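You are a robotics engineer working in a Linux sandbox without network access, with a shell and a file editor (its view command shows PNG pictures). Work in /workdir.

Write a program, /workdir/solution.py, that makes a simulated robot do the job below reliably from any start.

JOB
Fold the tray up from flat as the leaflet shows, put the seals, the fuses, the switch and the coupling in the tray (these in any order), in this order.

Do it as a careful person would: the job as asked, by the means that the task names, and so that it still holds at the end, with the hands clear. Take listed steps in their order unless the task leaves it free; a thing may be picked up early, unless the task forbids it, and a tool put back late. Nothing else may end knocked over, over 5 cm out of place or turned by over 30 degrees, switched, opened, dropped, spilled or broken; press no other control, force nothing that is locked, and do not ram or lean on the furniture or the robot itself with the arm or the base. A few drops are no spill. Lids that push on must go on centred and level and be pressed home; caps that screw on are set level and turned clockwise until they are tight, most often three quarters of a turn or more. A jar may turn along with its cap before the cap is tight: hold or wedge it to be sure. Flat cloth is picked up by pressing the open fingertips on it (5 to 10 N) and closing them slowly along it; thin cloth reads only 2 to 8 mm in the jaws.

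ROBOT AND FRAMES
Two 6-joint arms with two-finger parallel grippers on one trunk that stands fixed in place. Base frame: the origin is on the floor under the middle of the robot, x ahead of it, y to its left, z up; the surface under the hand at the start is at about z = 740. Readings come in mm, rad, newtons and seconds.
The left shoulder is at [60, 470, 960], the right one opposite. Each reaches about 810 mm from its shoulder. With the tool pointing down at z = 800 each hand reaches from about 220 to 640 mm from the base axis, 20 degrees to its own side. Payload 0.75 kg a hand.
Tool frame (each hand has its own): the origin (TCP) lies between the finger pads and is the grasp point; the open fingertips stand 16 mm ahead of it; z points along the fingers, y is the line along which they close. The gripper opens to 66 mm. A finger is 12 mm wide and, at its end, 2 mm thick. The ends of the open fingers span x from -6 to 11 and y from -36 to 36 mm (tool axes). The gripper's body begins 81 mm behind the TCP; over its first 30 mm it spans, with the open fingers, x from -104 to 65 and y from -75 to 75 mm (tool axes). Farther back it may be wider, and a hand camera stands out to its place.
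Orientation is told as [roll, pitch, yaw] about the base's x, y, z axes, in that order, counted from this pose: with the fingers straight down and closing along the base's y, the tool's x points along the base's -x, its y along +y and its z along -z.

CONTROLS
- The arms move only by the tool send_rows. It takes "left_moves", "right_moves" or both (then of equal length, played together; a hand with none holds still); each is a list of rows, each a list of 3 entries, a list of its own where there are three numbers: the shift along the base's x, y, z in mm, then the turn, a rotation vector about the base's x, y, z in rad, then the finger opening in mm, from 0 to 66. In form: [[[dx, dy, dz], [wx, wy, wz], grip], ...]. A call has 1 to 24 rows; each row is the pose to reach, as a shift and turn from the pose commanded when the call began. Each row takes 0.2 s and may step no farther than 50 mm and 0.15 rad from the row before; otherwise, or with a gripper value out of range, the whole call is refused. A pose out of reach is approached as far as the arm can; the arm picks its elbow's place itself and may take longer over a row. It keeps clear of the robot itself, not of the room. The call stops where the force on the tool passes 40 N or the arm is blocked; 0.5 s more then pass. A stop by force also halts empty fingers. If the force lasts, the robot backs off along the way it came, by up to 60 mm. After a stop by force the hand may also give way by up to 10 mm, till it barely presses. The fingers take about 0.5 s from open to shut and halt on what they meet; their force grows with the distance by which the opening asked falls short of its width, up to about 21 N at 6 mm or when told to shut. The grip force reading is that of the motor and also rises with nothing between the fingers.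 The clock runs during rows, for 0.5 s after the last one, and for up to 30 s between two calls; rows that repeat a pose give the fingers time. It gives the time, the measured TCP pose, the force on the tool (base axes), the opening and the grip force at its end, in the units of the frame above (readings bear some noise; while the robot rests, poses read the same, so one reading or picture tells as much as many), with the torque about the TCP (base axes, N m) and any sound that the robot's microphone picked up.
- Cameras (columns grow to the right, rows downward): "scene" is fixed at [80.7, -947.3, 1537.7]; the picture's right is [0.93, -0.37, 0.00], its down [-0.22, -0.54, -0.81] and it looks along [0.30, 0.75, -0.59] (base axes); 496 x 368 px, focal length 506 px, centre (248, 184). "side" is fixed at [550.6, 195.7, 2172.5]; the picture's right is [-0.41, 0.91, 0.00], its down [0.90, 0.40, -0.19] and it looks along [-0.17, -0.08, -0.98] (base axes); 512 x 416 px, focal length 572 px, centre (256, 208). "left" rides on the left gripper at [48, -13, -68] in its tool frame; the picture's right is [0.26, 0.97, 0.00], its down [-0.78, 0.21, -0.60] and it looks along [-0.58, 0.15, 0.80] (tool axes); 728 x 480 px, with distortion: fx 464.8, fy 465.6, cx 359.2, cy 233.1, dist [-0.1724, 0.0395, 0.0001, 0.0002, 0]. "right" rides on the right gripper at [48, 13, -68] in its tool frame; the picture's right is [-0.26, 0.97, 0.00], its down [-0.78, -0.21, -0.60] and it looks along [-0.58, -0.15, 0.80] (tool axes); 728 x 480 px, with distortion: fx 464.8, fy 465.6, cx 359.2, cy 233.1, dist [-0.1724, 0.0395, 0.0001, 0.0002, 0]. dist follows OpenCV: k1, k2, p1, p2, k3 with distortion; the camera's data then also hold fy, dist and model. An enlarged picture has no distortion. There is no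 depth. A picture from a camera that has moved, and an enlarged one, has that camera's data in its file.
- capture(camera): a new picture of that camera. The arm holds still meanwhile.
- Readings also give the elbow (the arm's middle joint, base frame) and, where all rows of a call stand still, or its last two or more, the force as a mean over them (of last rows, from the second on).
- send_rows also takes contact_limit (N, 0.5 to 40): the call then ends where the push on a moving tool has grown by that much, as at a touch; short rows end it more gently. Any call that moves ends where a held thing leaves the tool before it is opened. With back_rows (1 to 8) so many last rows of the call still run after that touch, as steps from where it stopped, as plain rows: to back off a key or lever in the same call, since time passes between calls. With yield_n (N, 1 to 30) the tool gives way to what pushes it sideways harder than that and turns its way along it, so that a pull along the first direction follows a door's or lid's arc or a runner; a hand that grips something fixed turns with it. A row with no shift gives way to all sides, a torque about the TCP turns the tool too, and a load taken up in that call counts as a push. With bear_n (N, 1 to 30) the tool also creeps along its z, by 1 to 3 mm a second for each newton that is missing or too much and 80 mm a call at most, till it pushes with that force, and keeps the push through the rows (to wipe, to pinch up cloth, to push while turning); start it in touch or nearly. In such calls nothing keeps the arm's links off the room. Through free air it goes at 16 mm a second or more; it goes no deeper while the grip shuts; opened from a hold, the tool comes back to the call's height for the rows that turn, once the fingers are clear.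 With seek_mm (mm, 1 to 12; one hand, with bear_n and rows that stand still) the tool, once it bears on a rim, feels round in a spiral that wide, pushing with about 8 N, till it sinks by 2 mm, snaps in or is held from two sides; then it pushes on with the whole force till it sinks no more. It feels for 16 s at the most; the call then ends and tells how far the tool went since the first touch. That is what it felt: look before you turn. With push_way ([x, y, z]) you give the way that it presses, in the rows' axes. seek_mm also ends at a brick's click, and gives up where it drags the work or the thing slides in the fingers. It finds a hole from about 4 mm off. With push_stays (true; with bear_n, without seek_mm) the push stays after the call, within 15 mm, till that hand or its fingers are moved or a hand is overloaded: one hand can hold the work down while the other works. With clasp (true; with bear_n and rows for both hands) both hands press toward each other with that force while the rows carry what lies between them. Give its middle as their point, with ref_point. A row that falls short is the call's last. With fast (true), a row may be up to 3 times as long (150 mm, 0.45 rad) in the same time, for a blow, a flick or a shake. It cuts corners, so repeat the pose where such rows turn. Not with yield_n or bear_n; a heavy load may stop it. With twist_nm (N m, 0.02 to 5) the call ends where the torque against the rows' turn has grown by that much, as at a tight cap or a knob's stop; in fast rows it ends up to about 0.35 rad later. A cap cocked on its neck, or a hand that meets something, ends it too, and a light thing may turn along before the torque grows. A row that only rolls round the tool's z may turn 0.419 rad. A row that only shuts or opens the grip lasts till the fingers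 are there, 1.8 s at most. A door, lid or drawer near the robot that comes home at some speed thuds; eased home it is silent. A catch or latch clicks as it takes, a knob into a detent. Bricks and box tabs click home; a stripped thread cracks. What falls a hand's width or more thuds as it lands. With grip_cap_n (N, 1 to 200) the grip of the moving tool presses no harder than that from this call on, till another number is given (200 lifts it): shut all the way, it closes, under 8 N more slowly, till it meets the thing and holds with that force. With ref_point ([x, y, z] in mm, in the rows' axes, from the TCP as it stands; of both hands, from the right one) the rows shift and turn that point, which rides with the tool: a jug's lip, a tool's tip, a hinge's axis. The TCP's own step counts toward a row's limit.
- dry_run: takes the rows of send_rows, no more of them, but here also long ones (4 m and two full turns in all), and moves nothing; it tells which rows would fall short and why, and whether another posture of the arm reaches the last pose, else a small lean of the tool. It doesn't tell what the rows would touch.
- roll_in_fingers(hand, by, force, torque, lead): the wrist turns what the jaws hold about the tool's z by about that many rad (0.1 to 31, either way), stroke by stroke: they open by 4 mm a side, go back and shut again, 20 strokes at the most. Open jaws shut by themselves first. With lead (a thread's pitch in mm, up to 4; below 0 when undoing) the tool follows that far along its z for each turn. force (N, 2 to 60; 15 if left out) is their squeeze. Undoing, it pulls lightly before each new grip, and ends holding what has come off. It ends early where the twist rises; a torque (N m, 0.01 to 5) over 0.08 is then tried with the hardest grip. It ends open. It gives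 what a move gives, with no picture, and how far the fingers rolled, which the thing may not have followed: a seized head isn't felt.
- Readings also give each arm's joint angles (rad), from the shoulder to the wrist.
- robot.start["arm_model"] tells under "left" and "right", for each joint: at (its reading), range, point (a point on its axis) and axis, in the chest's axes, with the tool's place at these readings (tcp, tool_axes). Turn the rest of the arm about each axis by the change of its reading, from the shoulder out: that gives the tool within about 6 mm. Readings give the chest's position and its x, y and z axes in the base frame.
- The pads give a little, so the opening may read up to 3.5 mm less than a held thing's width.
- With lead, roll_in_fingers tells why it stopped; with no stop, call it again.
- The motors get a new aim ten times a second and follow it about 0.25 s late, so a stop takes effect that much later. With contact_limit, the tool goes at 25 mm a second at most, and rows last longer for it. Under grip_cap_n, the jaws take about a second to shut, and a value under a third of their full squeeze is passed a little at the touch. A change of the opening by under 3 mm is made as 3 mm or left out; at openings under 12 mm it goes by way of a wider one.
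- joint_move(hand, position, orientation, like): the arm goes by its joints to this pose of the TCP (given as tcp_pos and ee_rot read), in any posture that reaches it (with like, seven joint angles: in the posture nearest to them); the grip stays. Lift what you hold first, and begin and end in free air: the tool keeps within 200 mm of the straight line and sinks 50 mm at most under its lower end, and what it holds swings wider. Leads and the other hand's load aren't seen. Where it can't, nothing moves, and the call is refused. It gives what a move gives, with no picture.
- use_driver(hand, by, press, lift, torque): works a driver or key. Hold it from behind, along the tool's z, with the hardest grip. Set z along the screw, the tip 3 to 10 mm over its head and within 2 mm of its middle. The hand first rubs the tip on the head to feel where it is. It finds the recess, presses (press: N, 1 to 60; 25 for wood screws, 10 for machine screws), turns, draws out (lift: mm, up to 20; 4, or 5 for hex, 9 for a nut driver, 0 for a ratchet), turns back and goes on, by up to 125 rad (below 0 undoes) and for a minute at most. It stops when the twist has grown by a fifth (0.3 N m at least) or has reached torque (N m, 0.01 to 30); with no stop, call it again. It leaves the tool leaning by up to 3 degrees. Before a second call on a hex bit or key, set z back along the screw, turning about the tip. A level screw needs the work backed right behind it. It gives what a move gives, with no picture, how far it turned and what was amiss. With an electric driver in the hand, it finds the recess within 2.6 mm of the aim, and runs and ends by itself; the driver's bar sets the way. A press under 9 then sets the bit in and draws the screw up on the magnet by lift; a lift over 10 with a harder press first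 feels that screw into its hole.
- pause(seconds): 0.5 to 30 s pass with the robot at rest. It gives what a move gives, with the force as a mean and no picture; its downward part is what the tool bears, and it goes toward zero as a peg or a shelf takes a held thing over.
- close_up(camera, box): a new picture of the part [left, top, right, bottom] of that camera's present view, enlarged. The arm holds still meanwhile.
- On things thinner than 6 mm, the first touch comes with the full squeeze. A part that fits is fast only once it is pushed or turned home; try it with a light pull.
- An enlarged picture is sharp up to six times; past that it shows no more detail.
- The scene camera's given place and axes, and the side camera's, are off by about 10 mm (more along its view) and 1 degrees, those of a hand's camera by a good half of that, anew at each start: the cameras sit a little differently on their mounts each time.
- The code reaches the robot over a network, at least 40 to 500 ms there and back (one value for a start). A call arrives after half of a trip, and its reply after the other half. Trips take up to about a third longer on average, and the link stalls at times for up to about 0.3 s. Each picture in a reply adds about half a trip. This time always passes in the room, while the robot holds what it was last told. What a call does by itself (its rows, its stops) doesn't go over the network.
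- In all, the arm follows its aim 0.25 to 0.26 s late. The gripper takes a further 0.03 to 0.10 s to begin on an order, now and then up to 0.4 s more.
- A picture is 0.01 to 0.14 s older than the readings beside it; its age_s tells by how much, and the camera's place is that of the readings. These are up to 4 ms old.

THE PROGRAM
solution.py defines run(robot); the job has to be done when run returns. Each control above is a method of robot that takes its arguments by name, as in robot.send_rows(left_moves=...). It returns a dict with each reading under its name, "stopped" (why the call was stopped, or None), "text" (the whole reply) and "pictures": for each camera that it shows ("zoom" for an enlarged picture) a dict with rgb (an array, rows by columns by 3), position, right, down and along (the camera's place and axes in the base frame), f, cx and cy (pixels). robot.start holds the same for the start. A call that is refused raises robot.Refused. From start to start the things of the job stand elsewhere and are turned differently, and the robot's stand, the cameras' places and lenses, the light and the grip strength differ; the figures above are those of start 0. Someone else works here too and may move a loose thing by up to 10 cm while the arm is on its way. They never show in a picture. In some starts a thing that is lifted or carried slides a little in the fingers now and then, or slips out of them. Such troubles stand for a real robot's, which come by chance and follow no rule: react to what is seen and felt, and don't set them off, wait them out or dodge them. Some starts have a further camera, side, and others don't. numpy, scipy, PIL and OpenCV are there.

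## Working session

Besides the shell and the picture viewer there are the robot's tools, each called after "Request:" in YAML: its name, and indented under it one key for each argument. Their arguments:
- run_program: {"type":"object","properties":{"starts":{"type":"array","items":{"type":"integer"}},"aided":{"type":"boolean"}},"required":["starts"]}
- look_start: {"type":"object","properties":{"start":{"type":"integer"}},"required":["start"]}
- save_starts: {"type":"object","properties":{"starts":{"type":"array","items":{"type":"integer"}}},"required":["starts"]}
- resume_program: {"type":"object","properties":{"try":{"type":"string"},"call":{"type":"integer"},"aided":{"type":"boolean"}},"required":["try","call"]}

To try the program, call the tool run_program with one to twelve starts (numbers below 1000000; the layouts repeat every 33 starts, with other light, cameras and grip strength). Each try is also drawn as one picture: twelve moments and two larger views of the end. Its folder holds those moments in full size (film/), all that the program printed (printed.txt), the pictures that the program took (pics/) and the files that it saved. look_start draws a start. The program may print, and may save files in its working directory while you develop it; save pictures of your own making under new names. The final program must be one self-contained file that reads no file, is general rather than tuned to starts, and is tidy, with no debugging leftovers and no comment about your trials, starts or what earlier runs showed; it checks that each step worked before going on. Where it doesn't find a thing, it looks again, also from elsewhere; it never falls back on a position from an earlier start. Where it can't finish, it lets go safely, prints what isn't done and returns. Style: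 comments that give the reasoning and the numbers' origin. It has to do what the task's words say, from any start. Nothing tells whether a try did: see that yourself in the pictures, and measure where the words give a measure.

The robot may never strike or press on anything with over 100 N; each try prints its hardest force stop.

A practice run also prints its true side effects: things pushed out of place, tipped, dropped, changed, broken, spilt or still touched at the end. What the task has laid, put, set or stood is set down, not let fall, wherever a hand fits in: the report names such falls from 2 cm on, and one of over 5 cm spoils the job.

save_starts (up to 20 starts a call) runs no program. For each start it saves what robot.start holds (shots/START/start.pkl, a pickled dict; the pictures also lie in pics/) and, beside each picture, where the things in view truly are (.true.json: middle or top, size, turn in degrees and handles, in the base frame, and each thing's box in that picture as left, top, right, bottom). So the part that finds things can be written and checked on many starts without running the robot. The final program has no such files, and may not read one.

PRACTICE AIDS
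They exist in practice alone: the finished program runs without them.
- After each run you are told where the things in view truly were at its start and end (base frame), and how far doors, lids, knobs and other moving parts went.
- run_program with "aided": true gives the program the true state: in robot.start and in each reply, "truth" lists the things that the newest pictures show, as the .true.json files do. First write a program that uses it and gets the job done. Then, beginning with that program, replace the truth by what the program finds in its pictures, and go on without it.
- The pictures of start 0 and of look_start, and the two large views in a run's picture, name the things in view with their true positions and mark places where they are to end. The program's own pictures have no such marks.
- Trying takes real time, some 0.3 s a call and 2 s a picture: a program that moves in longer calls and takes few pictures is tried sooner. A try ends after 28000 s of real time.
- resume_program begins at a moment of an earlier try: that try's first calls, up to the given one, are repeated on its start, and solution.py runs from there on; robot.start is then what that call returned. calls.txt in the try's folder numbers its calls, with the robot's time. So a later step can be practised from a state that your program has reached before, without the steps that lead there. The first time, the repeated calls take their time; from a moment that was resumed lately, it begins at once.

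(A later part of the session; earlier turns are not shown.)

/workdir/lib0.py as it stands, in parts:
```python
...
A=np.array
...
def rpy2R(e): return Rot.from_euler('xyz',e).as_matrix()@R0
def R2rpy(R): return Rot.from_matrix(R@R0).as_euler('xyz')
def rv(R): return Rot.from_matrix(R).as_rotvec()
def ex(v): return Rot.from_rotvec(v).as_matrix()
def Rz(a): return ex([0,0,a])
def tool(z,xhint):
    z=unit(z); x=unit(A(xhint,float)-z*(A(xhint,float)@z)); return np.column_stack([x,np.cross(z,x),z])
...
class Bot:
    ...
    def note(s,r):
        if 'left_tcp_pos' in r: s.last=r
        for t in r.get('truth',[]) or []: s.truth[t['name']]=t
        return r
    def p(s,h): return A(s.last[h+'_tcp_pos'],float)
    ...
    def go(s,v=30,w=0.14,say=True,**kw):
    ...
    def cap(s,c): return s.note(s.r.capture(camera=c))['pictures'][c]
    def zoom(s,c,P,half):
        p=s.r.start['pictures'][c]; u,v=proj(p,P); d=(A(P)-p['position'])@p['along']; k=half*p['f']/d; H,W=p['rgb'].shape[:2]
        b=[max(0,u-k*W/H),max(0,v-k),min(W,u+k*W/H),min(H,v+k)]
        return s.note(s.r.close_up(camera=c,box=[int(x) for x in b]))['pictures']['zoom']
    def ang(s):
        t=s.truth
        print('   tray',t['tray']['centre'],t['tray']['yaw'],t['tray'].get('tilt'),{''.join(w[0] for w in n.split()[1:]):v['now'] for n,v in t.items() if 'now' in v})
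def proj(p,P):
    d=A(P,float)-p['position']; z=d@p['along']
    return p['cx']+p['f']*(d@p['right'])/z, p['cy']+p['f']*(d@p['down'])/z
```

```bash
cd /workdir; d=runs/004_start28; head -c 3800 $d/printed.txt | grep -v -e joint -e elbow -e chest; ls $d/pics | grep png | tr '\n' ' '
cat > mont.py <<'E'
import sys,cv2,numpy as np,glob
# usage: mont.py cols width file...
c=int(sys.argv[1]);w=int(sys.argv[2]);fs=sys.argv[3:]
ims=[]
for f in fs:
    im=cv2.imread(f); h=int(im.shape[0]*w/im.shape[1]); im=cv2.resize(im,(w,h),interpolation=cv2.INTER_AREA)
    im=(255*(im/255.)**0.75).astype(np.uint8)
    cv2.putText(im,f.split('/')[-1][:-4],(3,14),0,0.5,(0,255,255),1); ims.append(im)
H=max(i.shape[0] for i in ims);r=(len(ims)+c-1)//c
W=np.zeros((H*r,w*c,3),np.uint8)
for k,im in enumerate(ims): W[(k//c)*H:(k//c)*H+im.shape[0],(k%c)*w:(k%c+1)*w]=im
cv2.imwrite('/workdir/my/a.png',W)
E
python3 mont.py 4 480 $(ls $d/pics/*.png | grep -v 000_)
```

```text
  l t2.5 at [328.7 229.6 859. ] err [-1.3 -0.4  9. ] rot [-0.7 -0.6  0.2] F [ 1.2 -2.3  5.9] gap 66.0  
  r t2.5 at [ 329.2 -229.2  859.8] err [-0.8  0.8  9.8] rot [ 0.6 -0.3  0. ] F [1.9 3.6 5.6] gap 66.0  
t: 2.5
left_tcp_pos: [328.7, 229.6, 859.0]
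left_ee_rot: [-0.012, -0.01, 0.004]
left_wrist_force: [1.2, -2.3, 5.9]
left_torque: [0.16, 0.21, 0.01]
left_finger_gap: 66.0
left_finger_force: 0.0
right_tcp_pos: [329.2, -229.2, 859.8]
right_ee_rot: [0.01, -0.005, 0.0]
right_wrist_force: [1.9, 3.6, 5.6]
right_torque: [-0.27, 0.19, 0.05]
right_finger_gap: 66.0
right_finger_force: 0.0
  l t5.2 at [328.7 231.2 856.9] err [-1.3  1.2  6.9] rot [-0.7 -0.6  0.1] F [ 2.9 -1.6  4.6] gap 0.0  
  r t5.2 at [ 329.3 -229.8  856.9] err [-0.7  0.2  6.9] rot [ 1.  -0.4  0. ] F [-3.5 -2.7  1.4] gap 0.0  
  l t8.0 at [329.  258.4 799.7] err [-1.  -1.6  9.7] rot [-0.8 -0.9  0.1] F [ 1.6 -2.1  5.5] gap 0.0  
  l t9.0 at [330.  261.3 796.8] err [-3.   1.3  6.8] rot [-0.6 -0.7  0.1] F [-6.   3.8  3.9] gap 0.0  
  l t9.9 at [331.8 261.4 795.9] err [-4.2  1.4  5.9] rot [-0.6 -0.6  0.1] F [-8.6  5.6  3. ] gap 0.0  
  l t10.9 at [334.7 261.9 795.7] err [-4.3  1.9  5.7] rot [-0.6 -0.6  0.1] F [-9.5  5.2  2.4] gap 0.0  
  l t11.9 at [334.8 262.  795.6] err [-1.2  2.   5.6] rot [-0.5 -0.6  0.1] F [1.1 0.6 1.8] gap 0.0  
  l t12.8 at [332.2 261.7 794.7] err [-0.8  1.7  4.7] rot [-0.4 -0.4  0.1] F [ 5.9 -2.3  1.6] gap 0.0  
  l t13.8 at [328.7 262.1 793. ] err [-1.3  2.1  3. ] rot [-0.2 -0.2  0.1] F [ 7.3 -3.1 -1. ] gap 0.0  
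  l t14.7 at [327.9 263.  792.5] err [-2.1  3.  -0.5] rot [-0.1 -0.   0.1] F [ 7.3 -3.2 -5.3] gap 0.0  
  l t15.7 at [326.4 263.8 792.6] err [-3.6  3.8 -3.4] rot [0.2 0.4 0.1] F [ 7.1 -4.1 -7.4] gap 0.0  
  l t16.6 at [325.6 264.6 794.3] err [-4.4  4.6 -4.7] rot [0.3 0.6 0.1] F [ 6.5 -3.7 -8.2] gap 0.0  
  l t17.6 at [325.7 264.5 794.4] err [-4.3  4.5 -1.6] rot [0.3 0.5 0.1] F [ 4.8 -4.1 -4.5] gap 0.0  
  l t18.5 at [327.2 263.1 794.6] err [-2.8  3.1  1.6] rot [-0.1 -0.   0.1] F [ 7.3 -4.5 -0.8] gap 0.0  
  l t19.5 at [328.2 262.2 794.6] err [-1.8  2.2  4.6] rot [-0.4 -0.3  0.1] F [ 3.6 -1.9  0.9] gap 0.0  
  l t22.4 at [330.  260.5 756.2] err [ 0.   0.5 26.2] rot [-0.8 -0.9  0.1] F [-2.5  1.8  1.2] gap 0.0 stopped in row 11 (left hand): the force on the tool changed by as much as was asked; the commanded pose now lies on the row's line, as far along as the tool got 
t: 22.4
left_tcp_pos: [330.0, 260.5, 756.2]
left_ee_rot: [-0.014, -0.016, 0.002]
left_wrist_force: [-2.5, 1.8, 1.2]
left_torque: [-0.22, -0.27, -0.04]
left_finger_gap: 0.0
left_finger_force: 25.8
right_tcp_pos: [329.2, -231.2, 855.7]
right_ee_rot: [0.011, -0.003, -0.002]
right_wrist_force: [0.0, 0.0, 0.3]
right_torque: [0.03, 0.14, -0.02]
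right_finger_gap: 0.0
right_finger_force: 25.4
right_
000_left.png 000_right.png 000_scene.png 000_side.png 002_left.png 003_right.png 004_side.png 005_zoom.png 008_left.png 009_right.png 010_zoom.png 011_zoom.png 029_left.png 030_zoom.png 035_left.png 
```

View /workdir/my/a.png

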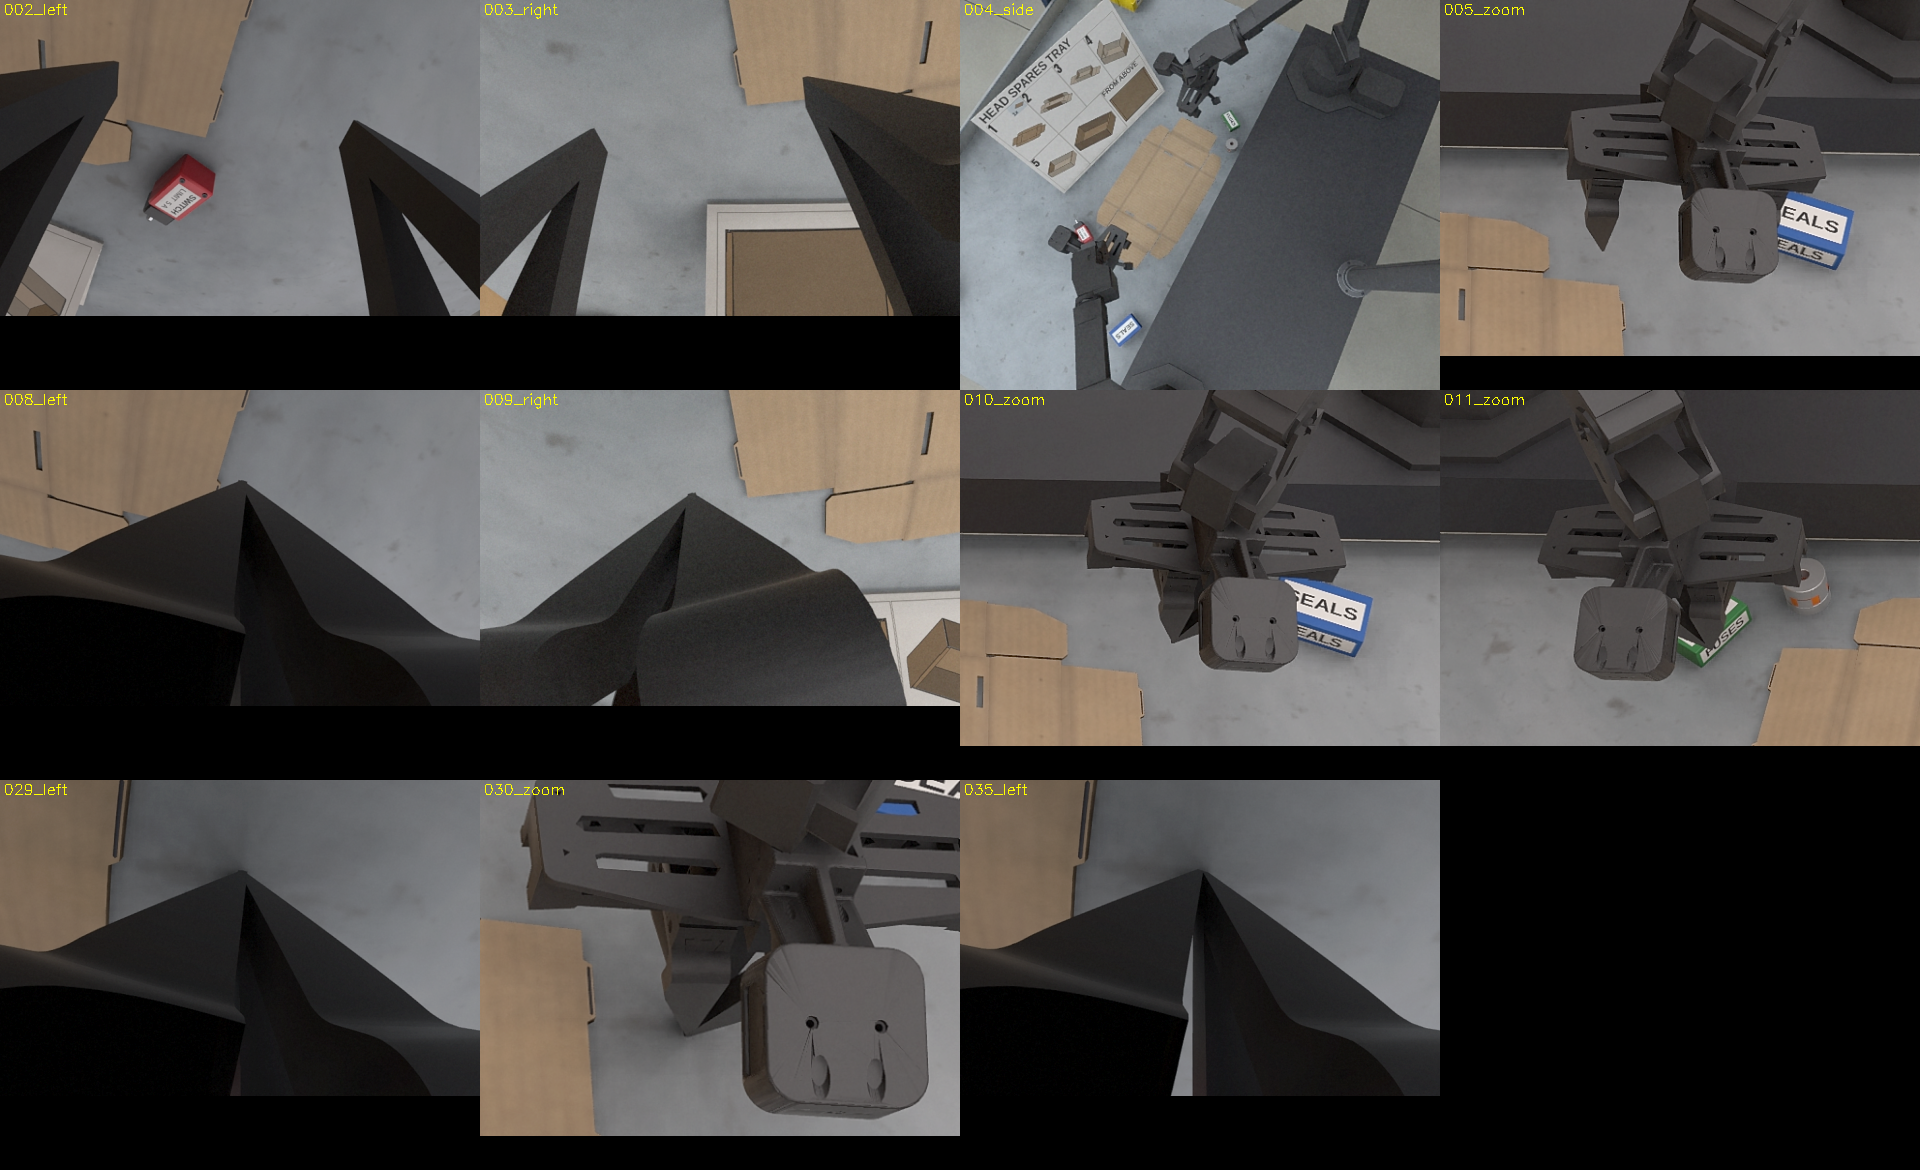

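```bash
cd /workdir; cat >> lib0.py <<'E'
def jm(b,h,p,R):
    r=b.note(b.r.joint_move(hand=h,position=list(map(float,p)),orientation=R2rpy(R).tolist())); b.cp[h]=A(p,float); b.cR[h]=R
    print('  jm',h,b.p(h)-p,np.degrees(rv(b.R(h)@R.T)),r['stopped'] or '')
class TF:
    def __init__(s,b):
        t=b.truth; s.c=A(t['tray']['centre'],float); s.c[2]=740
        a=t.get('tray left outer wall'); d=A(a['centre'],float)-A(t['tray right outer wall']['centre']); s.a=np.arctan2(-d[0],d[1]); s.R=Rz(s.a)
    def P(s,x,y,z): return s.c+s.R@A([x,y,z],float)
    def V(s,x,y,z): return s.R@A([x,y,z],float)
def tcp(tip,R,y=0): return tip-R@A([0,y,16.])
E
cat > e.py <<'E'
def run(robot):
    b=Bot(robot); T=TF(b)
    D=rpy2R([0,0,0])
    jm(b,'left',[330,280,900],D); jm(b,'right',[330,-200,900],D)
    b.go(right=[(tcp(T.P(0,-70,60),D),D,0),(tcp(T.P(0,-70,10),D),D,0)])
    b.go(right=(tcp(T.P(0,-70,-9),D),D,0),v=4)
    a=np.radians(45)
    R=tool(T.V(0,-np.sin(a),-np.cos(a)),T.V(-1,0,0)); print(R)
    y=-33 if R[2,1]>0 else 33
    L=lambda yy,z:(tcp(T.P(0,yy,z),R,y),R,66)
    b.go(left=[L(240,80),L(240,15)])
    b.go(left=L(240,-5),v=4)
    def look():
        b.cap('left'); b.zoom('scene',T.P(0,170,30),90); b.zoom('side',T.P(0,0,0),230); b.ang()
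    look()
    b.go(left=L(222,-5),v=3)
    b.go(left=L(212,-3),v=3)
    look()
    b.go(left=L(212,15),v=3)
    look()
    b.go(left=L(200,30),v=3)
    look()
    b.go(left=L(170,40),v=5)
    look()
    b.go(left=L(140,45),v=5)
    look()
    b.go(left=L(250,40),v=10)
    look()
E
cat lib0.py e.py > solution.py
```

```text
(no output)
```

Request:
run_program:
  starts: [28]
  aided: true

```text
start 28: the program ran to its end; ended at 36 s after 34 calls; force stops 3, the hardest at 45 N; side effects: spares is still touched; picture: runs/005_start28/film.png
truly, at the start (base frame, mm): tray middle [336.0, 2.0, 741.0], turned -93.0 degrees; seals middle [235.0, 368.0, 751.0], turned 68.0 degrees; tray inside top [340.0, 1.0, 743.0], turned -93.0 degrees; fuses middle [249.0, -272.0, 750.0], turned 147.0 degrees; switch middle [467.0, 201.0, 752.0], turned -29.0 degrees; coupling middle [213.0, -202.0, 755.0], turned -114.0 degrees; tray right front ear middle [237.0, -127.0, 741.0], turned to 0.0 degrees (shut 90.0, open 0.0); tray right outer wall middle [328.0, -133.0, 741.0], turned to 0.0 degrees (shut 90.0, open 0.0); tray left outer wall middle [344.0, 136.0, 741.0], turned to 0.0 degrees (shut 90.0, open 0.0); tray left wall top middle [345.0, 166.0, 741.0], turned to 0.0 degrees (shut 90.0, open 0.0); tray left inner wall middle [347.0, 195.0, 741.0], turned to 0.0 degrees (shut 90.0, open 0.0); tray front wall middle [243.0, 7.0, 741.0], turned to 0.0 degrees (shut 90.0, open 0.0); tray right wall top middle [326.0, -163.0, 741.0], turned to 0.0 degrees (shut 90.0, open 0.0); tray left front ear middle [252.0, 141.0, 741.0], turned to 0.0 degrees (shut 90.0, open 0.0); tray right inner wall middle [325.0, -192.0, 741.0], turned to 0.0 degrees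 (shut 90.0, open 0.0); tray left back ear middle [435.0, 130.0, 741.0], turned to 0.0 degrees (shut 90.0, open 0.0)
truly, at the end (base frame, mm): tray middle [339.0, 6.0, 741.0], turned -93.0 degrees; seals middle [235.0, 368.0, 751.0], turned 68.0 degrees; tray inside top [343.0, 5.0, 743.0], turned -93.0 degrees; fuses middle [249.0, -272.0, 750.0], turned 147.0 degrees; switch middle [467.0, 201.0, 752.0], turned -29.0 degrees; coupling middle [213.0, -202.0, 755.0], turned -114.0 degrees; tray right outer wall middle [331.0, -129.0, 742.0], turned to 0.0 degrees (shut 90.0, open 0.0); tray left inner wall middle [350.0, 199.0, 742.0], turned to -0.0 degrees (shut 90.0, open 0.0); tray right wall top middle [330.0, -159.0, 742.0], turned to -0.0 degrees (shut 90.0, open 0.0); tray left wall top middle [348.0, 170.0, 742.0], turned to -0.0 degrees (shut 90.0, open 0.0); tray right front ear middle [240.0, -124.0, 742.0], turned to 0.0 degrees (shut 90.0, open 0.0); tray right back ear middle [423.0, -134.0, 742.0], turned to 0.0 degrees (shut 90.0, open 0.0); tray right inner wall middle [328.0, -188.0, 742.0], turned to -0.0 degrees (shut 90.0, open 0.0); tray front wall middle [246.0, 11.0, 742.0], turned to 0.0 degrees (shut 90.0, open 0.0); tray back wall middle [432.0, 0.0, 742.0], turned to 0.0 degrees (shut 90.0, open 0.0); tray left outer wall middle [346.0, 140.0, 742.0], turned to 0.0 degrees (shut 90.0, open 0.0)
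truly, parts that move: tray right front ear turns from 90 (shut) to 0 (open) degrees: 0 at the start, 0 to 0 on the way, 0 at the end; tray right outer wall turns from 90 (shut) to 0 (open) degrees: 0 at the start, 0 to 0 on the way, 0 at the end; tray left outer wall turns from 90 (shut) to 0 (open) degrees: 0 at the start, 0 to 0.1 on the way, 0 at the end; tray left wall top turns from 90 (shut) to 0 (open) degrees: 0 at the start, 0 to 0 on the way, -0 at the end; tray left inner wall turns from 90 (shut) to 0 (open) degrees: 0 at the start, 0 to 0 on the way, -0 at the end; tray front wall turns from 90 (shut) to 0 (open) degrees: 0 at the start, 0 to 0 on the way, 0 at the end; tray right wall top turns from 90 (shut) to 0 (open) degrees: 0 at the start, 0 to 0 on the way, -0 at the end; tray left front ear turns from 90 (shut) to 0 (open) degrees: 0 at the start, 0 to 0 on the way, 0 at the end
.2 6.3] gap 64.9 stopped in row 5 (left hand): the force on the tool passed its limit at 43 N (the readings are from after the stop); the commanded pose is now the measured one 
   tray [339.0, 6.0, 741.0] -93.0 0 {'rfe': 0.0, 'row': 0.0, 'low': 0.1, 'lwt': 0.0, 'liw': 0.0, 'fw': 0.0, 'rwt': -0.0, 'lfe': 0.0, 'riw': -0.0, 'lbe': 0.0, 'rbe': 0.0, 'bw': 0.0}
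  l t15.3 at [348.6 228.9 780.3] err [ 0.1 17.3 10.7] rot [-0.3  1.5  1.8] F [ 1.9 -1.6  2.9] gap 65.6 stopped in row 7 (left hand): the force on the tool passed its limit at 45 N (the readings are from after the stop); the commanded pose is now the measured one 
  l t17.5 at [351.3 225.  780.5] err [ 3.4 23.4  8.9] rot [-0.3  1.5  3.1] F [ 0.6 -1.7  0.3] gap 65.6 stopped in row 8 (left hand): the force on the tool passed its limit at 41 N (the readings are from after the stop); the commanded pose is now the measured one 
   tray [339.0, 6.0, 741.0] -93.0 0 {'rfe': 0.0, 'row': 0.0, 'low': 0.1, 'lwt': 0.0, 'liw': 0.0, 'fw': 0.0, 'rwt': -0.0, 'lfe': 0.0, 'riw': -0.0, 'lbe': 0.0, 'rbe': 0.0, 'bw': 0.0}
  l t21.1 at [341.8 205.5 780.9] err [-6.1  3.9 -8.7] rot [0.3 2.7 2.9] F [-0.8  3.1 -7.6] gap 66.0  
   tray [339.0, 6.0, 741.0] -93.0 0 {'rfe': 0.0, 'row': 0.0, 'low': 0.1, 'lwt': 0.0, 'liw': 0.0, 'fw': 0.0, 'rwt': -0.0, 'lfe': 0.0, 'riw': -0.0, 'lbe': 0.0, 'rbe': 0.0, 'bw': 0.0}
  l t24.3 at [341.9 194.1 793.9] err [ -5.3   4.5 -10.7] rot [0.3 3.  3.1] F [-0.7  2.3 -8.1] gap 66.0  
   tray [339.0, 6.0, 741.0] -93.0 0 {'rfe': 0.0, 'row': 0.0, 'low': 0.0, 'lwt': -0.0, 'liw': -0.0, 'fw': 0.0, 'rwt': -0.0, 'lfe': 0.0, 'riw': -0.0, 'lbe': 0.0, 'rbe': 0.0, 'bw': 0.0}
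  l t27.6 at [340.4 164.6 802.9] err [ -5.    4.9 -11.7] rot [0.6 2.8 3.1] F [-0.4  1.3 -8.4] gap 66.0  
   tray [339.0, 6.0, 741.0] -93.0 0 {'rfe': 0.0, 'row': 0.0, 'low': 0.0, 'lwt': -0.0, 'liw': -0.0, 'fw': 0.0, 'rwt': -0.0, 'lfe': 0.0, 'riw': -0.0, 'lbe': 0.0, 'rbe': 0.0, 'bw': 0.0}
  l t30.8 at [341.4 133.6 813.3] err [-2.2  3.8 -6.3] rot [0.3 1.9 3. ] F [-3.3  4.2 -1.5] gap 66.0  
   tray [339.0, 6.0, 741.0] -93.0 0 {'rfe': 0.0, 'row': 0.0, 'low': 0.0, 'lwt': -0.0, 'liw': -0.0, 'fw': 0.0, 'rwt': -0.0, 'lfe': 0.0, 'riw': -0.0, 'lbe': 0.0, 'rbe': 0.0, 'bw': 0.0}
  l t35.0 at [349.6 239.  807.3] err [-0.5 -0.6 -7.3] rot [-0.   2.3  3.1] F [ 9.2 -4.5 -9.3] gap 66.0  
   tray [339.0, 6.0, 741.0] -93.0 0 {'rfe': 0.0, 'row': 0.0, 'low': 0.0, 'lwt': -0.0, 'liw': -0.0, 'fw': 0.0, 'rwt': -0.0, 'lfe': 0.0, 'riw': -0.0, 'lbe': 0.0, 'rbe': 0.0, 'bw': 0.0}
```

```bash
cd /workdir; d=$(ls -d runs/*|tail -1); cat $d/printed.txt; python3 mont.py 6 320 $(ls $d/pics/*.png | grep -v 000_ | head -18)
```

```text
  jm left [ -2.2   0.  -10.6] [ 1.1  1.6 -0. ] 
  jm right [ -2.8  -0.4 -13.5] [-1.6  1.7  0. ] 
  r t5.7 at [330.2 -72.6 763.4] err [-1.6 -4.7 -2.6] rot [-0.9  0.6  0. ] F [-2.1 -4.5  3.9] gap 0.0  
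  r t7.5 at [331.9 -69.9 760. ] err [ 0.1 -2.  13. ] rot [-0.2  0.1  0.1] F [-10.3 -15.   25.4] gap 0.0  
[[-1.   0.  -0. ]
 [ 0.1  0.7 -0.7]
 [-0.  -0.7 -0.7]]
  l t10.0 at [347.3 229.1 788.7] err [-2.2 -0.5 -0.9] rot [ 0.3  0.2 -0.1] F [-2.5  0.3  5.3] gap 66.0  
  l t12.2 at [347.5 230.2 780.2] err [-2.   0.6 10.6] rot [-0.3  1.1  0.9] F [0.5 3.2 6.3] gap 64.9 stopped in row 5 (left hand): the force on the tool passed its limit at 43 N (the readings are from after the stop); the commanded pose is now the measured one 
   tray [339.0, 6.0, 741.0] -93.0 0 {'rfe': 0.0, 'row': 0.0, 'low': 0.1, 'lwt': 0.0, 'liw': 0.0, 'fw': 0.0, 'rwt': -0.0, 'lfe': 0.0, 'riw': -0.0, 'lbe': 0.0, 'rbe': 0.0, 'bw': 0.0}
  l t15.3 at [348.6 228.9 780.3] err [ 0.1 17.3 10.7] rot [-0.3  1.5  1.8] F [ 1.9 -1.6  2.9] gap 65.6 stopped in row 7 (left hand): the force on the tool passed its limit at 45 N (the readings are from after the stop); the commanded pose is now the measured one 
  l t17.5 at [351.3 225.  780.5] err [ 3.4 23.4  8.9] rot [-0.3  1.5  3.1] F [ 0.6 -1.7  0.3] gap 65.6 stopped in row 8 (left hand): the force on the tool passed its limit at 41 N (the readings are from after the stop); the commanded pose is now the measured one 
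   tray [339.0, 6.0, 741.0] -93.0 0 {'rfe': 0.0, 'row': 0.0, 'low': 0.1, 'lwt': 0.0, 'liw': 0.0, 'fw': 0.0, 'rwt': -0.0, 'lfe': 0.0, 'riw': -0.0, 'lbe': 0.0, 'rbe': 0.0, 'bw': 0.0}
  l t21.1 at [341.8 205.5 780.9] err [-6.1  3.9 -8.7] rot [0.3 2.7 2.9] F [-0.8  3.1 -7.6] gap 66.0  
   tray [339.0, 6.0, 741.0] -93.0 0 {'rfe': 0.0, 'row': 0.0, 'low': 0.1, 'lwt': 0.0, 'liw': 0.0, 'fw': 0.0, 'rwt': -0.0, 'lfe': 0.0, 'riw': -0.0, 'lbe': 0.0, 'rbe': 0.0, 'bw': 0.0}
  l t24.3 at [341.9 194.1 793.9] err [ -5.3   4.5 -10.7] rot [0.3 3.  3.1] F [-0.7  2.3 -8.1] gap 66.0  
   tray [339.0, 6.0, 741.0] -93.0 0 {'rfe': 0.0, 'row': 0.0, 'low': 0.0, 'lwt': -0.0, 'liw': -0.0, 'fw': 0.0, 'rwt': -0.0, 'lfe': 0.0, 'riw': -0.0, 'lbe': 0.0, 'rbe': 0.0, 'bw': 0.0}
  l t27.6 at [340.4 164.6 802.9] err [ -5.    4.9 -11.7] rot [0.6 2.8 3.1] F [-0.4  1.3 -8.4] gap 66.0  
   tray [339.0, 6.0, 741.0] -93.0 0 {'rfe': 0.0, 'row': 0.0, 'low': 0.0, 'lwt': -0.0, 'liw': -0.0, 'fw': 0.0, 'rwt': -0.0, 'lfe': 0.0, 'riw': -0.0, 'lbe': 0.0, 'rbe': 0.0, 'bw': 0.0}
  l t30.8 at [341.4 133.6 813.3] err [-2.2  3.8 -6.3] rot [0.3 1.9 3. ] F [-3.3  4.2 -1.5] gap 66.0  
   tray [339.0, 6.0, 741.0] -93.0 0 {'rfe': 0.0, 'row': 0.0, 'low': 0.0, 'lwt': -0.0, 'liw': -0.0, 'fw': 0.0, 'rwt': -0.0, 'lfe': 0.0, 'riw': -0.0, 'lbe': 0.0, 'rbe': 0.0, 'bw': 0.0}
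  l t35.0 at [349.6 239.  807.3] err [-0.5 -0.6 -7.3] rot [-0.   2.3  3.1] F [ 9.2 -4.5 -9.3] gap 66.0  
   tray [339.0, 6.0, 741.0] -93.0 0 {'rfe': 0.0, 'row': 0.0, 'low': 0.0, 'lwt': -0.0, 'liw': -0.0, 'fw': 0.0, 'rwt': -0.0, 'lfe': 0.0, 'riw': -0.0, 'lbe': 0.0, 'rbe': 0.0, 'bw': 0.0}
```

View /workdir/my/a.png

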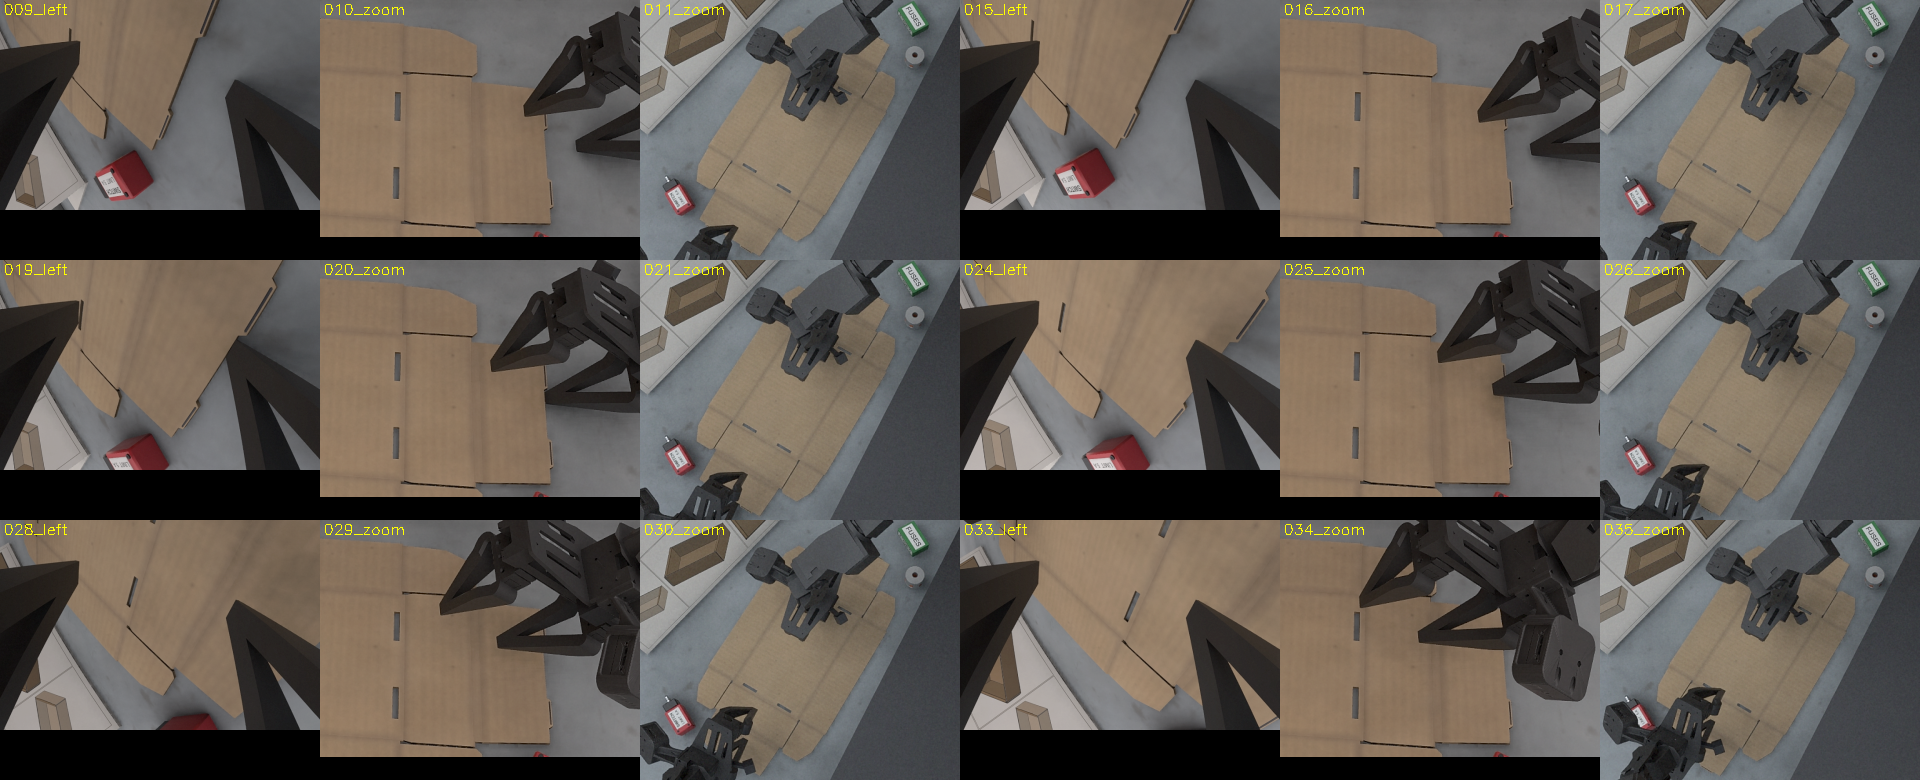

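```bash
cd /workdir; cat > e.py <<'E'
def run(robot):
    b=Bot(robot); T=TF(b)
    D=rpy2R([0,0,0]); log=[]
    import io,contextlib
    rng=np.random.default_rng(1)
    with contextlib.redirect_stdout(io.StringIO()):
        jm(b,'left',[300,400,950],D); jm(b,'right',[300,-400,950],D)
        Z=[]
        for x in(-60,60):
            for y in(-165,-55,55,165): Z.append(b.zoom('side',T.P(x,y,3),105))
        def rec(h,pic=None,tag=''): log.append(dict(h=h,cp=b.cp[h].copy(),cR=b.cR[h].copy(),r={k:v for k,v in b.last.items() if k not in('pictures','text','truth','arm_model')},pic=pic,tag=tag))
        for h,sg in(('left',1),('right',-1)):
            for i in range(14):
                yaw=-sg*rng.uniform(0.3,1.7); til=rng.uniform(-0.25,0.6); side=rng.uniform(-0.4,0.4)
                R=Rz(yaw)@ex([side,-til,0])@D
                look=R@A([-0.3,0,0.95]); tgt=T.P(rng.uniform(-40,40),sg*rng.uniform(70,150),0)
                p=tgt-look*rng.uniform(70,190)/-look[2]
                p[0]=max(p[0],290)
                r=b.go(**{h:(p,R,66)},say=False)
                if r['stopped']: rec(h,None,'stopped '+r['stopped']); jm(b,h,[300,sg*300,950],D); continue
                rec(h,b.cap(h),'big')
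                for k in range(3):
                    r=b.go(**{h:(b.cp[h]+rng.normal(0,7,3),ex(rng.normal(0,0.02,3))@b.cR[h],66)},v=[30,5,2][k],say=False); rec(h,None,'small')
                b.note(robot.pause(seconds=2)); rec(h,None,'pause')
            b.go(**{h:([300,sg*400,950],D,66)},say=False)
    pickle.dump(dict(log=log,Z=Z,truth=b.truth),open('cal.pkl','wb'))
E
cat lib0.py e.py > solution.py
```

```text
(no output)
```

Request:
run_program:
  starts: [26]
  aided: true

```text
start 26: the program ran to its end; ended at 240 s after 180 calls; force stops 0; side effects: none; picture: runs/006_start26/film.png
truly, at the start (base frame, mm): tray middle [431.0, 26.0, 741.0], turned -95.0 degrees; seals middle [423.0, 348.0, 751.0], turned -168.0 degrees; tray inside top [435.0, 26.0, 743.0], turned -95.0 degrees; fuses middle [231.0, -321.0, 750.0], turned 67.0 degrees; switch middle [309.0, 247.0, 752.0], turned -72.0 degrees; coupling middle [499.0, -200.0, 755.0], turned -30.0 degrees; tray left front ear middle [353.0, 169.0, 741.0], turned to 0.0 degrees (shut 90.0, open 0.0); tray front wall middle [338.0, 35.0, 741.0], turned to 0.0 degrees (shut 90.0, open 0.0); tray left outer wall middle [444.0, 161.0, 741.0], turned to 0.0 degrees (shut 90.0, open 0.0); tray left wall top middle [447.0, 190.0, 741.0], turned to 0.0 degrees (shut 90.0, open 0.0); tray right front ear middle [327.0, -99.0, 741.0], turned to 0.0 degrees (shut 90.0, open 0.0); tray left inner wall middle [450.0, 220.0, 741.0], turned to 0.0 degrees (shut 90.0, open 0.0); tray right inner wall middle [412.0, -167.0, 741.0], turned to 0.0 degrees (shut 90.0, open 0.0); tray right wall top middle [415.0, -138.0, 741.0], turned to 0.0 degrees (shut 90.0, open 0.0); tray right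 outer wall middle [418.0, -108.0, 741.0], turned to 0.0 degrees (shut 90.0, open 0.0); tray left back ear middle [535.0, 151.0, 741.0], turned to 0.0 degrees (shut 90.0, open 0.0)
truly, at the end (base frame, mm): tray middle [431.0, 26.0, 741.0], turned -95.0 degrees; seals middle [423.0, 348.0, 751.0], turned -168.0 degrees; tray inside top [435.0, 26.0, 743.0], turned -95.0 degrees; fuses middle [231.0, -321.0, 750.0], turned 67.0 degrees; switch middle [309.0, 247.0, 752.0], turned -72.0 degrees; coupling middle [499.0, -200.0, 755.0], turned -30.0 degrees; tray left inner wall middle [450.0, 220.0, 741.0], turned to 0.0 degrees (shut 90.0, open 0.0); tray left front ear middle [353.0, 169.0, 741.0], turned to 0.0 degrees (shut 90.0, open 0.0); tray left wall top middle [447.0, 190.0, 741.0], turned to 0.0 degrees (shut 90.0, open 0.0); tray right inner wall middle [412.0, -167.0, 741.0], turned to 0.0 degrees (shut 90.0, open 0.0); tray left outer wall middle [444.0, 161.0, 741.0], turned to 0.0 degrees (shut 90.0, open 0.0); tray right wall top middle [415.0, -138.0, 741.0], turned to 0.0 degrees (shut 90.0, open 0.0); tray right front ear middle [327.0, -99.0, 741.0], turned to 0.0 degrees (shut 90.0, open 0.0); tray right outer wall middle [418.0, -108.0, 741.0], turned to 0.0 degrees (shut 90.0, open 0.0); tray left back ear middle [535.0, 151.0, 741.0], turned to 0.0 degrees (shut 90.0, open 0.0); tray right back ear middle [509.0, -116.0, 741.0], turned to 0.0 degrees (shut 90.0, open 0.0)
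truly, parts that move: tray left front ear turns from 90 (shut) to 0 (open) degrees: 0 at the start, 0 to 0 on the way, 0 at the end; tray front wall turns from 90 (shut) to 0 (open) degrees: 0 at the start, 0 to 0 on the way, 0 at the end; tray left outer wall turns from 90 (shut) to 0 (open) degrees: 0 at the start, 0 to 0 on the way, 0 at the end; tray left wall top turns from 90 (shut) to 0 (open) degrees: 0 at the start, 0 to 0 on the way, 0 at the end; tray right front ear turns from 90 (shut) to 0 (open) degrees: 0 at the start, 0 to 0 on the way, 0 at the end; tray left inner wall turns from 90 (shut) to 0 (open) degrees: 0 at the start, 0 to 0 on the way, 0 at the end; tray right inner wall turns from 90 (shut) to 0 (open) degrees: 0 at the start, 0 to 0 on the way, 0 at the end; tray right wall top turns from 90 (shut) to 0 (open) degrees: 0 at the start, 0 to 0 on the way, 0 at the end
```

```bash
cd /workdir; cat > kin.py <<'E'
import numpy as np
from lib0 import *
UP=np.hypot(300,59.55); OFF=np.arctan2(59.55,300); FORE=300.; HAND=199.7
def Ry(a): return ex([0,a,0])
def Rx(a): return ex([a,0,0])
def fk(h,q):
    s=-1 if h=='left' else 1
    p=A([60.,-470*s,960]); R=Rz(s*q[0])@Ry(q[1])
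    p=p+R@A([59.55,0,300]); R=R@Ry(q[2]); p=p+R@A([0,0,FORE])
    R=R@Rz(s*q[3])@Ry(q[4])@Rz(s*q[5]); p=p+R@A([0,0,HAND])
    return p,R
def ik(h,p,R):
    s=-1 if h=='left' else 1
    w=A(p)-R[:,2]*HAND-[60.,-470*s,960]; az=np.arctan2(w[1],w[0]); r=np.hypot(w[0],w[1]); d=np.linalg.norm(w)
    c=(d*d-UP*UP-FORE*FORE)/(2*UP*FORE)
    if abs(c)>1: return None
    e=np.arccos(c); a=np.arctan2(r,w[2])-np.arctan2(FORE*np.sin(e),UP+FORE*np.cos(e))
    q1=a-OFF; q2=e+OFF
    M=(Rz(az)@Ry(q1+q2)).T@R
    q4=np.arccos(np.clip(M[2,2],-1,1)); q3=np.arctan2(M[1,2],M[0,2]); q5=np.arctan2(M[2,1],-M[2,0])
    return A([s*az,q1,q2,s*q3,q4,s*q5])
E
cat > a1.py <<'E'
from kin import *
np.set_printoptions(precision=1,suppress=True,linewidth=200)
d=pickle.load(open('runs/006_start26/cal.pkl','rb')); log=d['log']
prev=None;E=[]
for i,l in enumerate(log):
    h=l['h']; q=np.delete(l['r'][h+'_joint angles'],2); p,R=fk(h,q)
    pm=A(l['r'][h+'_tcp_pos']);Rm=rpy2R(l['r'][h+'_ee_rot'])
    qc=ik(h,l['cp'],l['cR']); qm=ik(h,pm,Rm)
    E.append(np.r_[p-pm,rv(R@Rm.T)*1000])
    if prev is not None and (i<22 or 70<i<87): print(h[0],l['tag'][:5].ljust(5),'dcmd',np.array2string((qc-prev[0])*1000,formatter={'all':lambda x:'%5d'%x}),'dq',np.array2string((qm-prev[1])*1000,formatter={'all':lambda x:'%5d'%x}),'cmd-q',np.array2string((qc-qm)*1000,formatter={'all':lambda x:'%4d'%x}),A(l['r'][h+'_wrist_force']))
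    prev=qc,qm
print(np.mean(E,0),np.std(E,0)); print([l['tag'][:120] for l in log if 'stop' in l['tag']])
# rectified blank
T=d['truth']; c=A(T['tray']['centre']); dd=A(T['tray left inner wall']['centre'])-T['tray right inner wall']['centre']; a=np.arctan2(-dd[0],dd[1])
S=4; xs=np.arange(-135,135,1/S); ys=np.arange(-245,245,1/S); X,Y=np.meshgrid(xs,ys,indexing='ij')
P=np.stack([X,Y,0*X+2],-1)@Rz(a).T+c
acc=np.zeros(X.shape+(3,));w=np.zeros(X.shape)
for z in d['Z']:
    u,v=proj(z,P); im=cv2.remap(z['rgb'],(u-.5).astype('f4'),(v-.5).astype('f4'),cv2.INTER_CUBIC); H,W=z['rgb'].shape[:2]
    k=np.clip(np.minimum(np.minimum(u,W-u),np.minimum(v,H-v))-3,0,None)**2; acc+=im*k[...,None]; w+=k
im=(acc/np.maximum(w,1e-6)[...,None]); im=np.clip(im*1.5,0,255).astype('u1')
cv2.imwrite('my/blank.png',im[...,::-1])
E
python3 a1.py
```

```text
l small dcmd [   -4   -20    20    -6    -4     9] dq [   -5     2     3    10     0   -12] cmd-q [  -3  -20    0   -3    3    9] [ 5.7 -0.9  0.1]
l small dcmd [   10    -4    16    -6   -14     1] dq [    2     0    18    -5   -10     4] cmd-q [   4  -24   -2   -3    0    6] [ 8.2 -0.9 -1.6]
l small dcmd [    5    -7    13     6     3    27] dq [    6     0    11     0     0    28] cmd-q [   2  -31    0    2    2    5] [ 6.8 -1.3 -4.5]
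l pause dcmd [    0     0     0     0     0     0] dq [    0     0     0     0     1     0] cmd-q [   2  -31    0    1    1    5] [ 5.5 -0.3 -4.5]
l big   dcmd [  122   -96  -213  -452   212  -127] dq [  121   -92  -199  -449   211  -121] cmd-q [   4  -35  -14   -1    1    0] [ 4.9 -0.5 -4.6]
l small dcmd [  -44    12    13    22    24   -35] dq [  -38    -2     0    17    17   -37] cmd-q [  -1  -20   -1    3    8    1] [ 6.8 -3.3  0. ]
l small dcmd [    5    39   -16     2   -11   -26] dq [    0    18     0     3     0   -22] cmd-q [   2    1  -17    2   -2   -2] [-10.3   4.    1.6]
l small dcmd [    3    -1    27     9   -24    -9] dq [    6     0    10     3   -25    -4] cmd-q [   0    0    0    8   -1   -8] [3.  0.6 5.7]
l pause dcmd [    0     0     0     0     0     0] dq [    1     0     2     0    -1     0] cmd-q [  -1   -1   -2    7    0   -8] [1.  0.1 4.3]
l big   dcmd [  736  -164   243  -981  -275  2470] dq [  727  -169   261  -964  -290  2448] cmd-q [   7    3  -20   -9   14   13] [-4.5 10.4 -0.9]
l small dcmd [    0    -2    32   -16   -19    -6] dq [    7     2    10   -21     3     3] cmd-q [   1   -1    2   -4   -8    2] [ 1.5 -1.5  4.5]
l small dcmd [   11   -16    23   -39   -19    53] dq [    7     0    20   -31   -20    44] cmd-q [   5  -17    4  -13   -7   12] [ 2.8 -5.8  1.7]
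l small dcmd [    0   -27    15    12    -7    23] dq [    3   -12    19     1   -12    32] cmd-q [   1  -33    0   -2   -2    3] [ 5.  -9.6 -3.3]
l pause dcmd [    0     0     0     0     0     0] dq [    1    -1     2    -3    -1     3] cmd-q [   0  -31   -1    1   -1    0] [ 3.7 -8.7 -3.1]
l big   dcmd [ -479   129  -316   644   324 -1975] dq [ -477    97  -298   647   312 -1974] cmd-q [  -1    0  -19   -1   10   -1] [-9.9  5.8 -2.4]
l small dcmd [   20   -12    27   -10    -2    -7] dq [   18     0     8   -13     4     0] cmd-q [   1  -11   -1    2    3   -8] [ 4.7 -2.   2.8]
l small dcmd [   -5   -41    40    12    -6    -2] dq [    0   -19    38     5     2    -5] cmd-q [  -3  -33    0    8   -5   -5] [11.8 -8.4 -1.2]
l small dcmd [  -16    -8     5    -2    -2     5] dq [  -17    -3     2     0     1     0] cmd-q [  -3  -38    4    4   -9    0] [ 8.7 -6.3 -2.2]
l pause dcmd [    0     0     0     0     0     0] dq [    0    -2     2     0    -3     0] cmd-q [  -2  -36    1    4   -5    0] [ 7.2 -5.2 -2. ]
l big   dcmd [   84   146    59   -11  -386  1186] dq [   80   113    56    -9  -379  1185] cmd-q [   1   -2    4    2  -13    2] [1.1 0.8 5.6]
l small dcmd [   -3    13   -45   -14    53   -11] dq [    0    12   -26   -13    36    -3] cmd-q [  -2   -1  -14    0    4   -5] [-8.6  6.9  0.4]
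r small dcmd [  -22    -9    27    10   -19   -24] dq [  -16     4     9     5   -15   -25] cmd-q [  -4  -12   -1    0   -2   -6] [4.1 6.4 3.4]
r small dcmd [   15   -42    56   -32   -31    18] dq [    7    -7    52   -23   -28     6] cmd-q [   2  -47    2   -7   -4    6] [11.1 13.9 -4.5]
r small dcmd [    5     7    -2   -11   -30     6] dq [    5    -3     2   -13   -25     6] cmd-q [   2  -37   -3   -5   -9    5] [ 2.9  2.8 -3.4]
r pause dcmd [    0     0     0     0     0     0] dq [    0    -1     0     0    -1     0] cmd-q [   2  -36   -3   -5   -8    4] [ 4.   3.5 -2.9]
r big   dcmd [  -93   113  -175   176   153  -203] dq [  -87    73  -155   165   133  -196] cmd-q [  -3    3  -22    6   12   -1] [-12.1 -14.    0.4]
r small dcmd [  -10    43   -50    13     5   -58] dq [  -11    47   -55    16    14   -53] cmd-q [  -2    0  -17    2    2   -6] [-12.4 -13.3   0.4]
r small dcmd [   26   -46    54   -35    -1    28] dq [   19     0    32   -30     0    17] cmd-q [   4  -47    4   -2    0    4] [12.1 14.5 -3.7]
r small dcmd [  -25    12   -35    23    38   -37] dq [  -16    -1    -8    17    27   -27] cmd-q [  -5  -33  -22    2   11   -6] [-4.3 -4.1 -4.9]
r pause dcmd [    0     0     0     0     0     0] dq [   -1     0    -2     0     1    -1] cmd-q [  -3  -32  -19    2    9   -4] [-1.3 -2.4 -5.1]
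r big   dcmd [  -52  -354   625   164  -561   717] dq [  -52  -346   603   169  -548   710] cmd-q [  -3  -40    2   -2   -2    2] [10.1  9.6 -4. ]
r small dcmd [   20   -12    -2   -14    10    34] dq [   16   -13     0   -19     4    39] cmd-q [   1  -40    0    2    3   -3] [ 7.7  7.5 -6.2]
r small dcmd [   27   -12     9   -16    22    65] dq [   25   -14     9   -13    20    59] cmd-q [   2  -38    0    0    5    3] [ 7.2  7.7 -6.2]
r small dcmd [    6   -23   -23   -17    77     0] dq [    4   -21    -6   -11    72     0] cmd-q [   4  -39  -16   -6    9    2] [-0.4 -1.2 -8.3]
r pause dcmd [    0     0     0     0     0     0] dq [    1     0    -4    -1     3     2] cmd-q [   2  -39  -12   -4    6    0] [ 0.7  0.3 -8.1]
r big   dcmd [   38   784 -1494  -154  1106    92] dq [   39   749 -1491  -157  1105    92] cmd-q [   1   -3  -14   -1    7    0] [-13.3 -16.   -1.9]
r small dcmd [   -4  -136   237     0  -125    -7] dq [    0   -81   210    -1  -107    -1] cmd-q [  -2  -58   12    0   -9   -5] [21.  25.4  0.7]
[-0.1  0.  -0.   0.   0.3  0. ] [0.3 0.3 0.3 1.2 1.1 1.2]
[]
```

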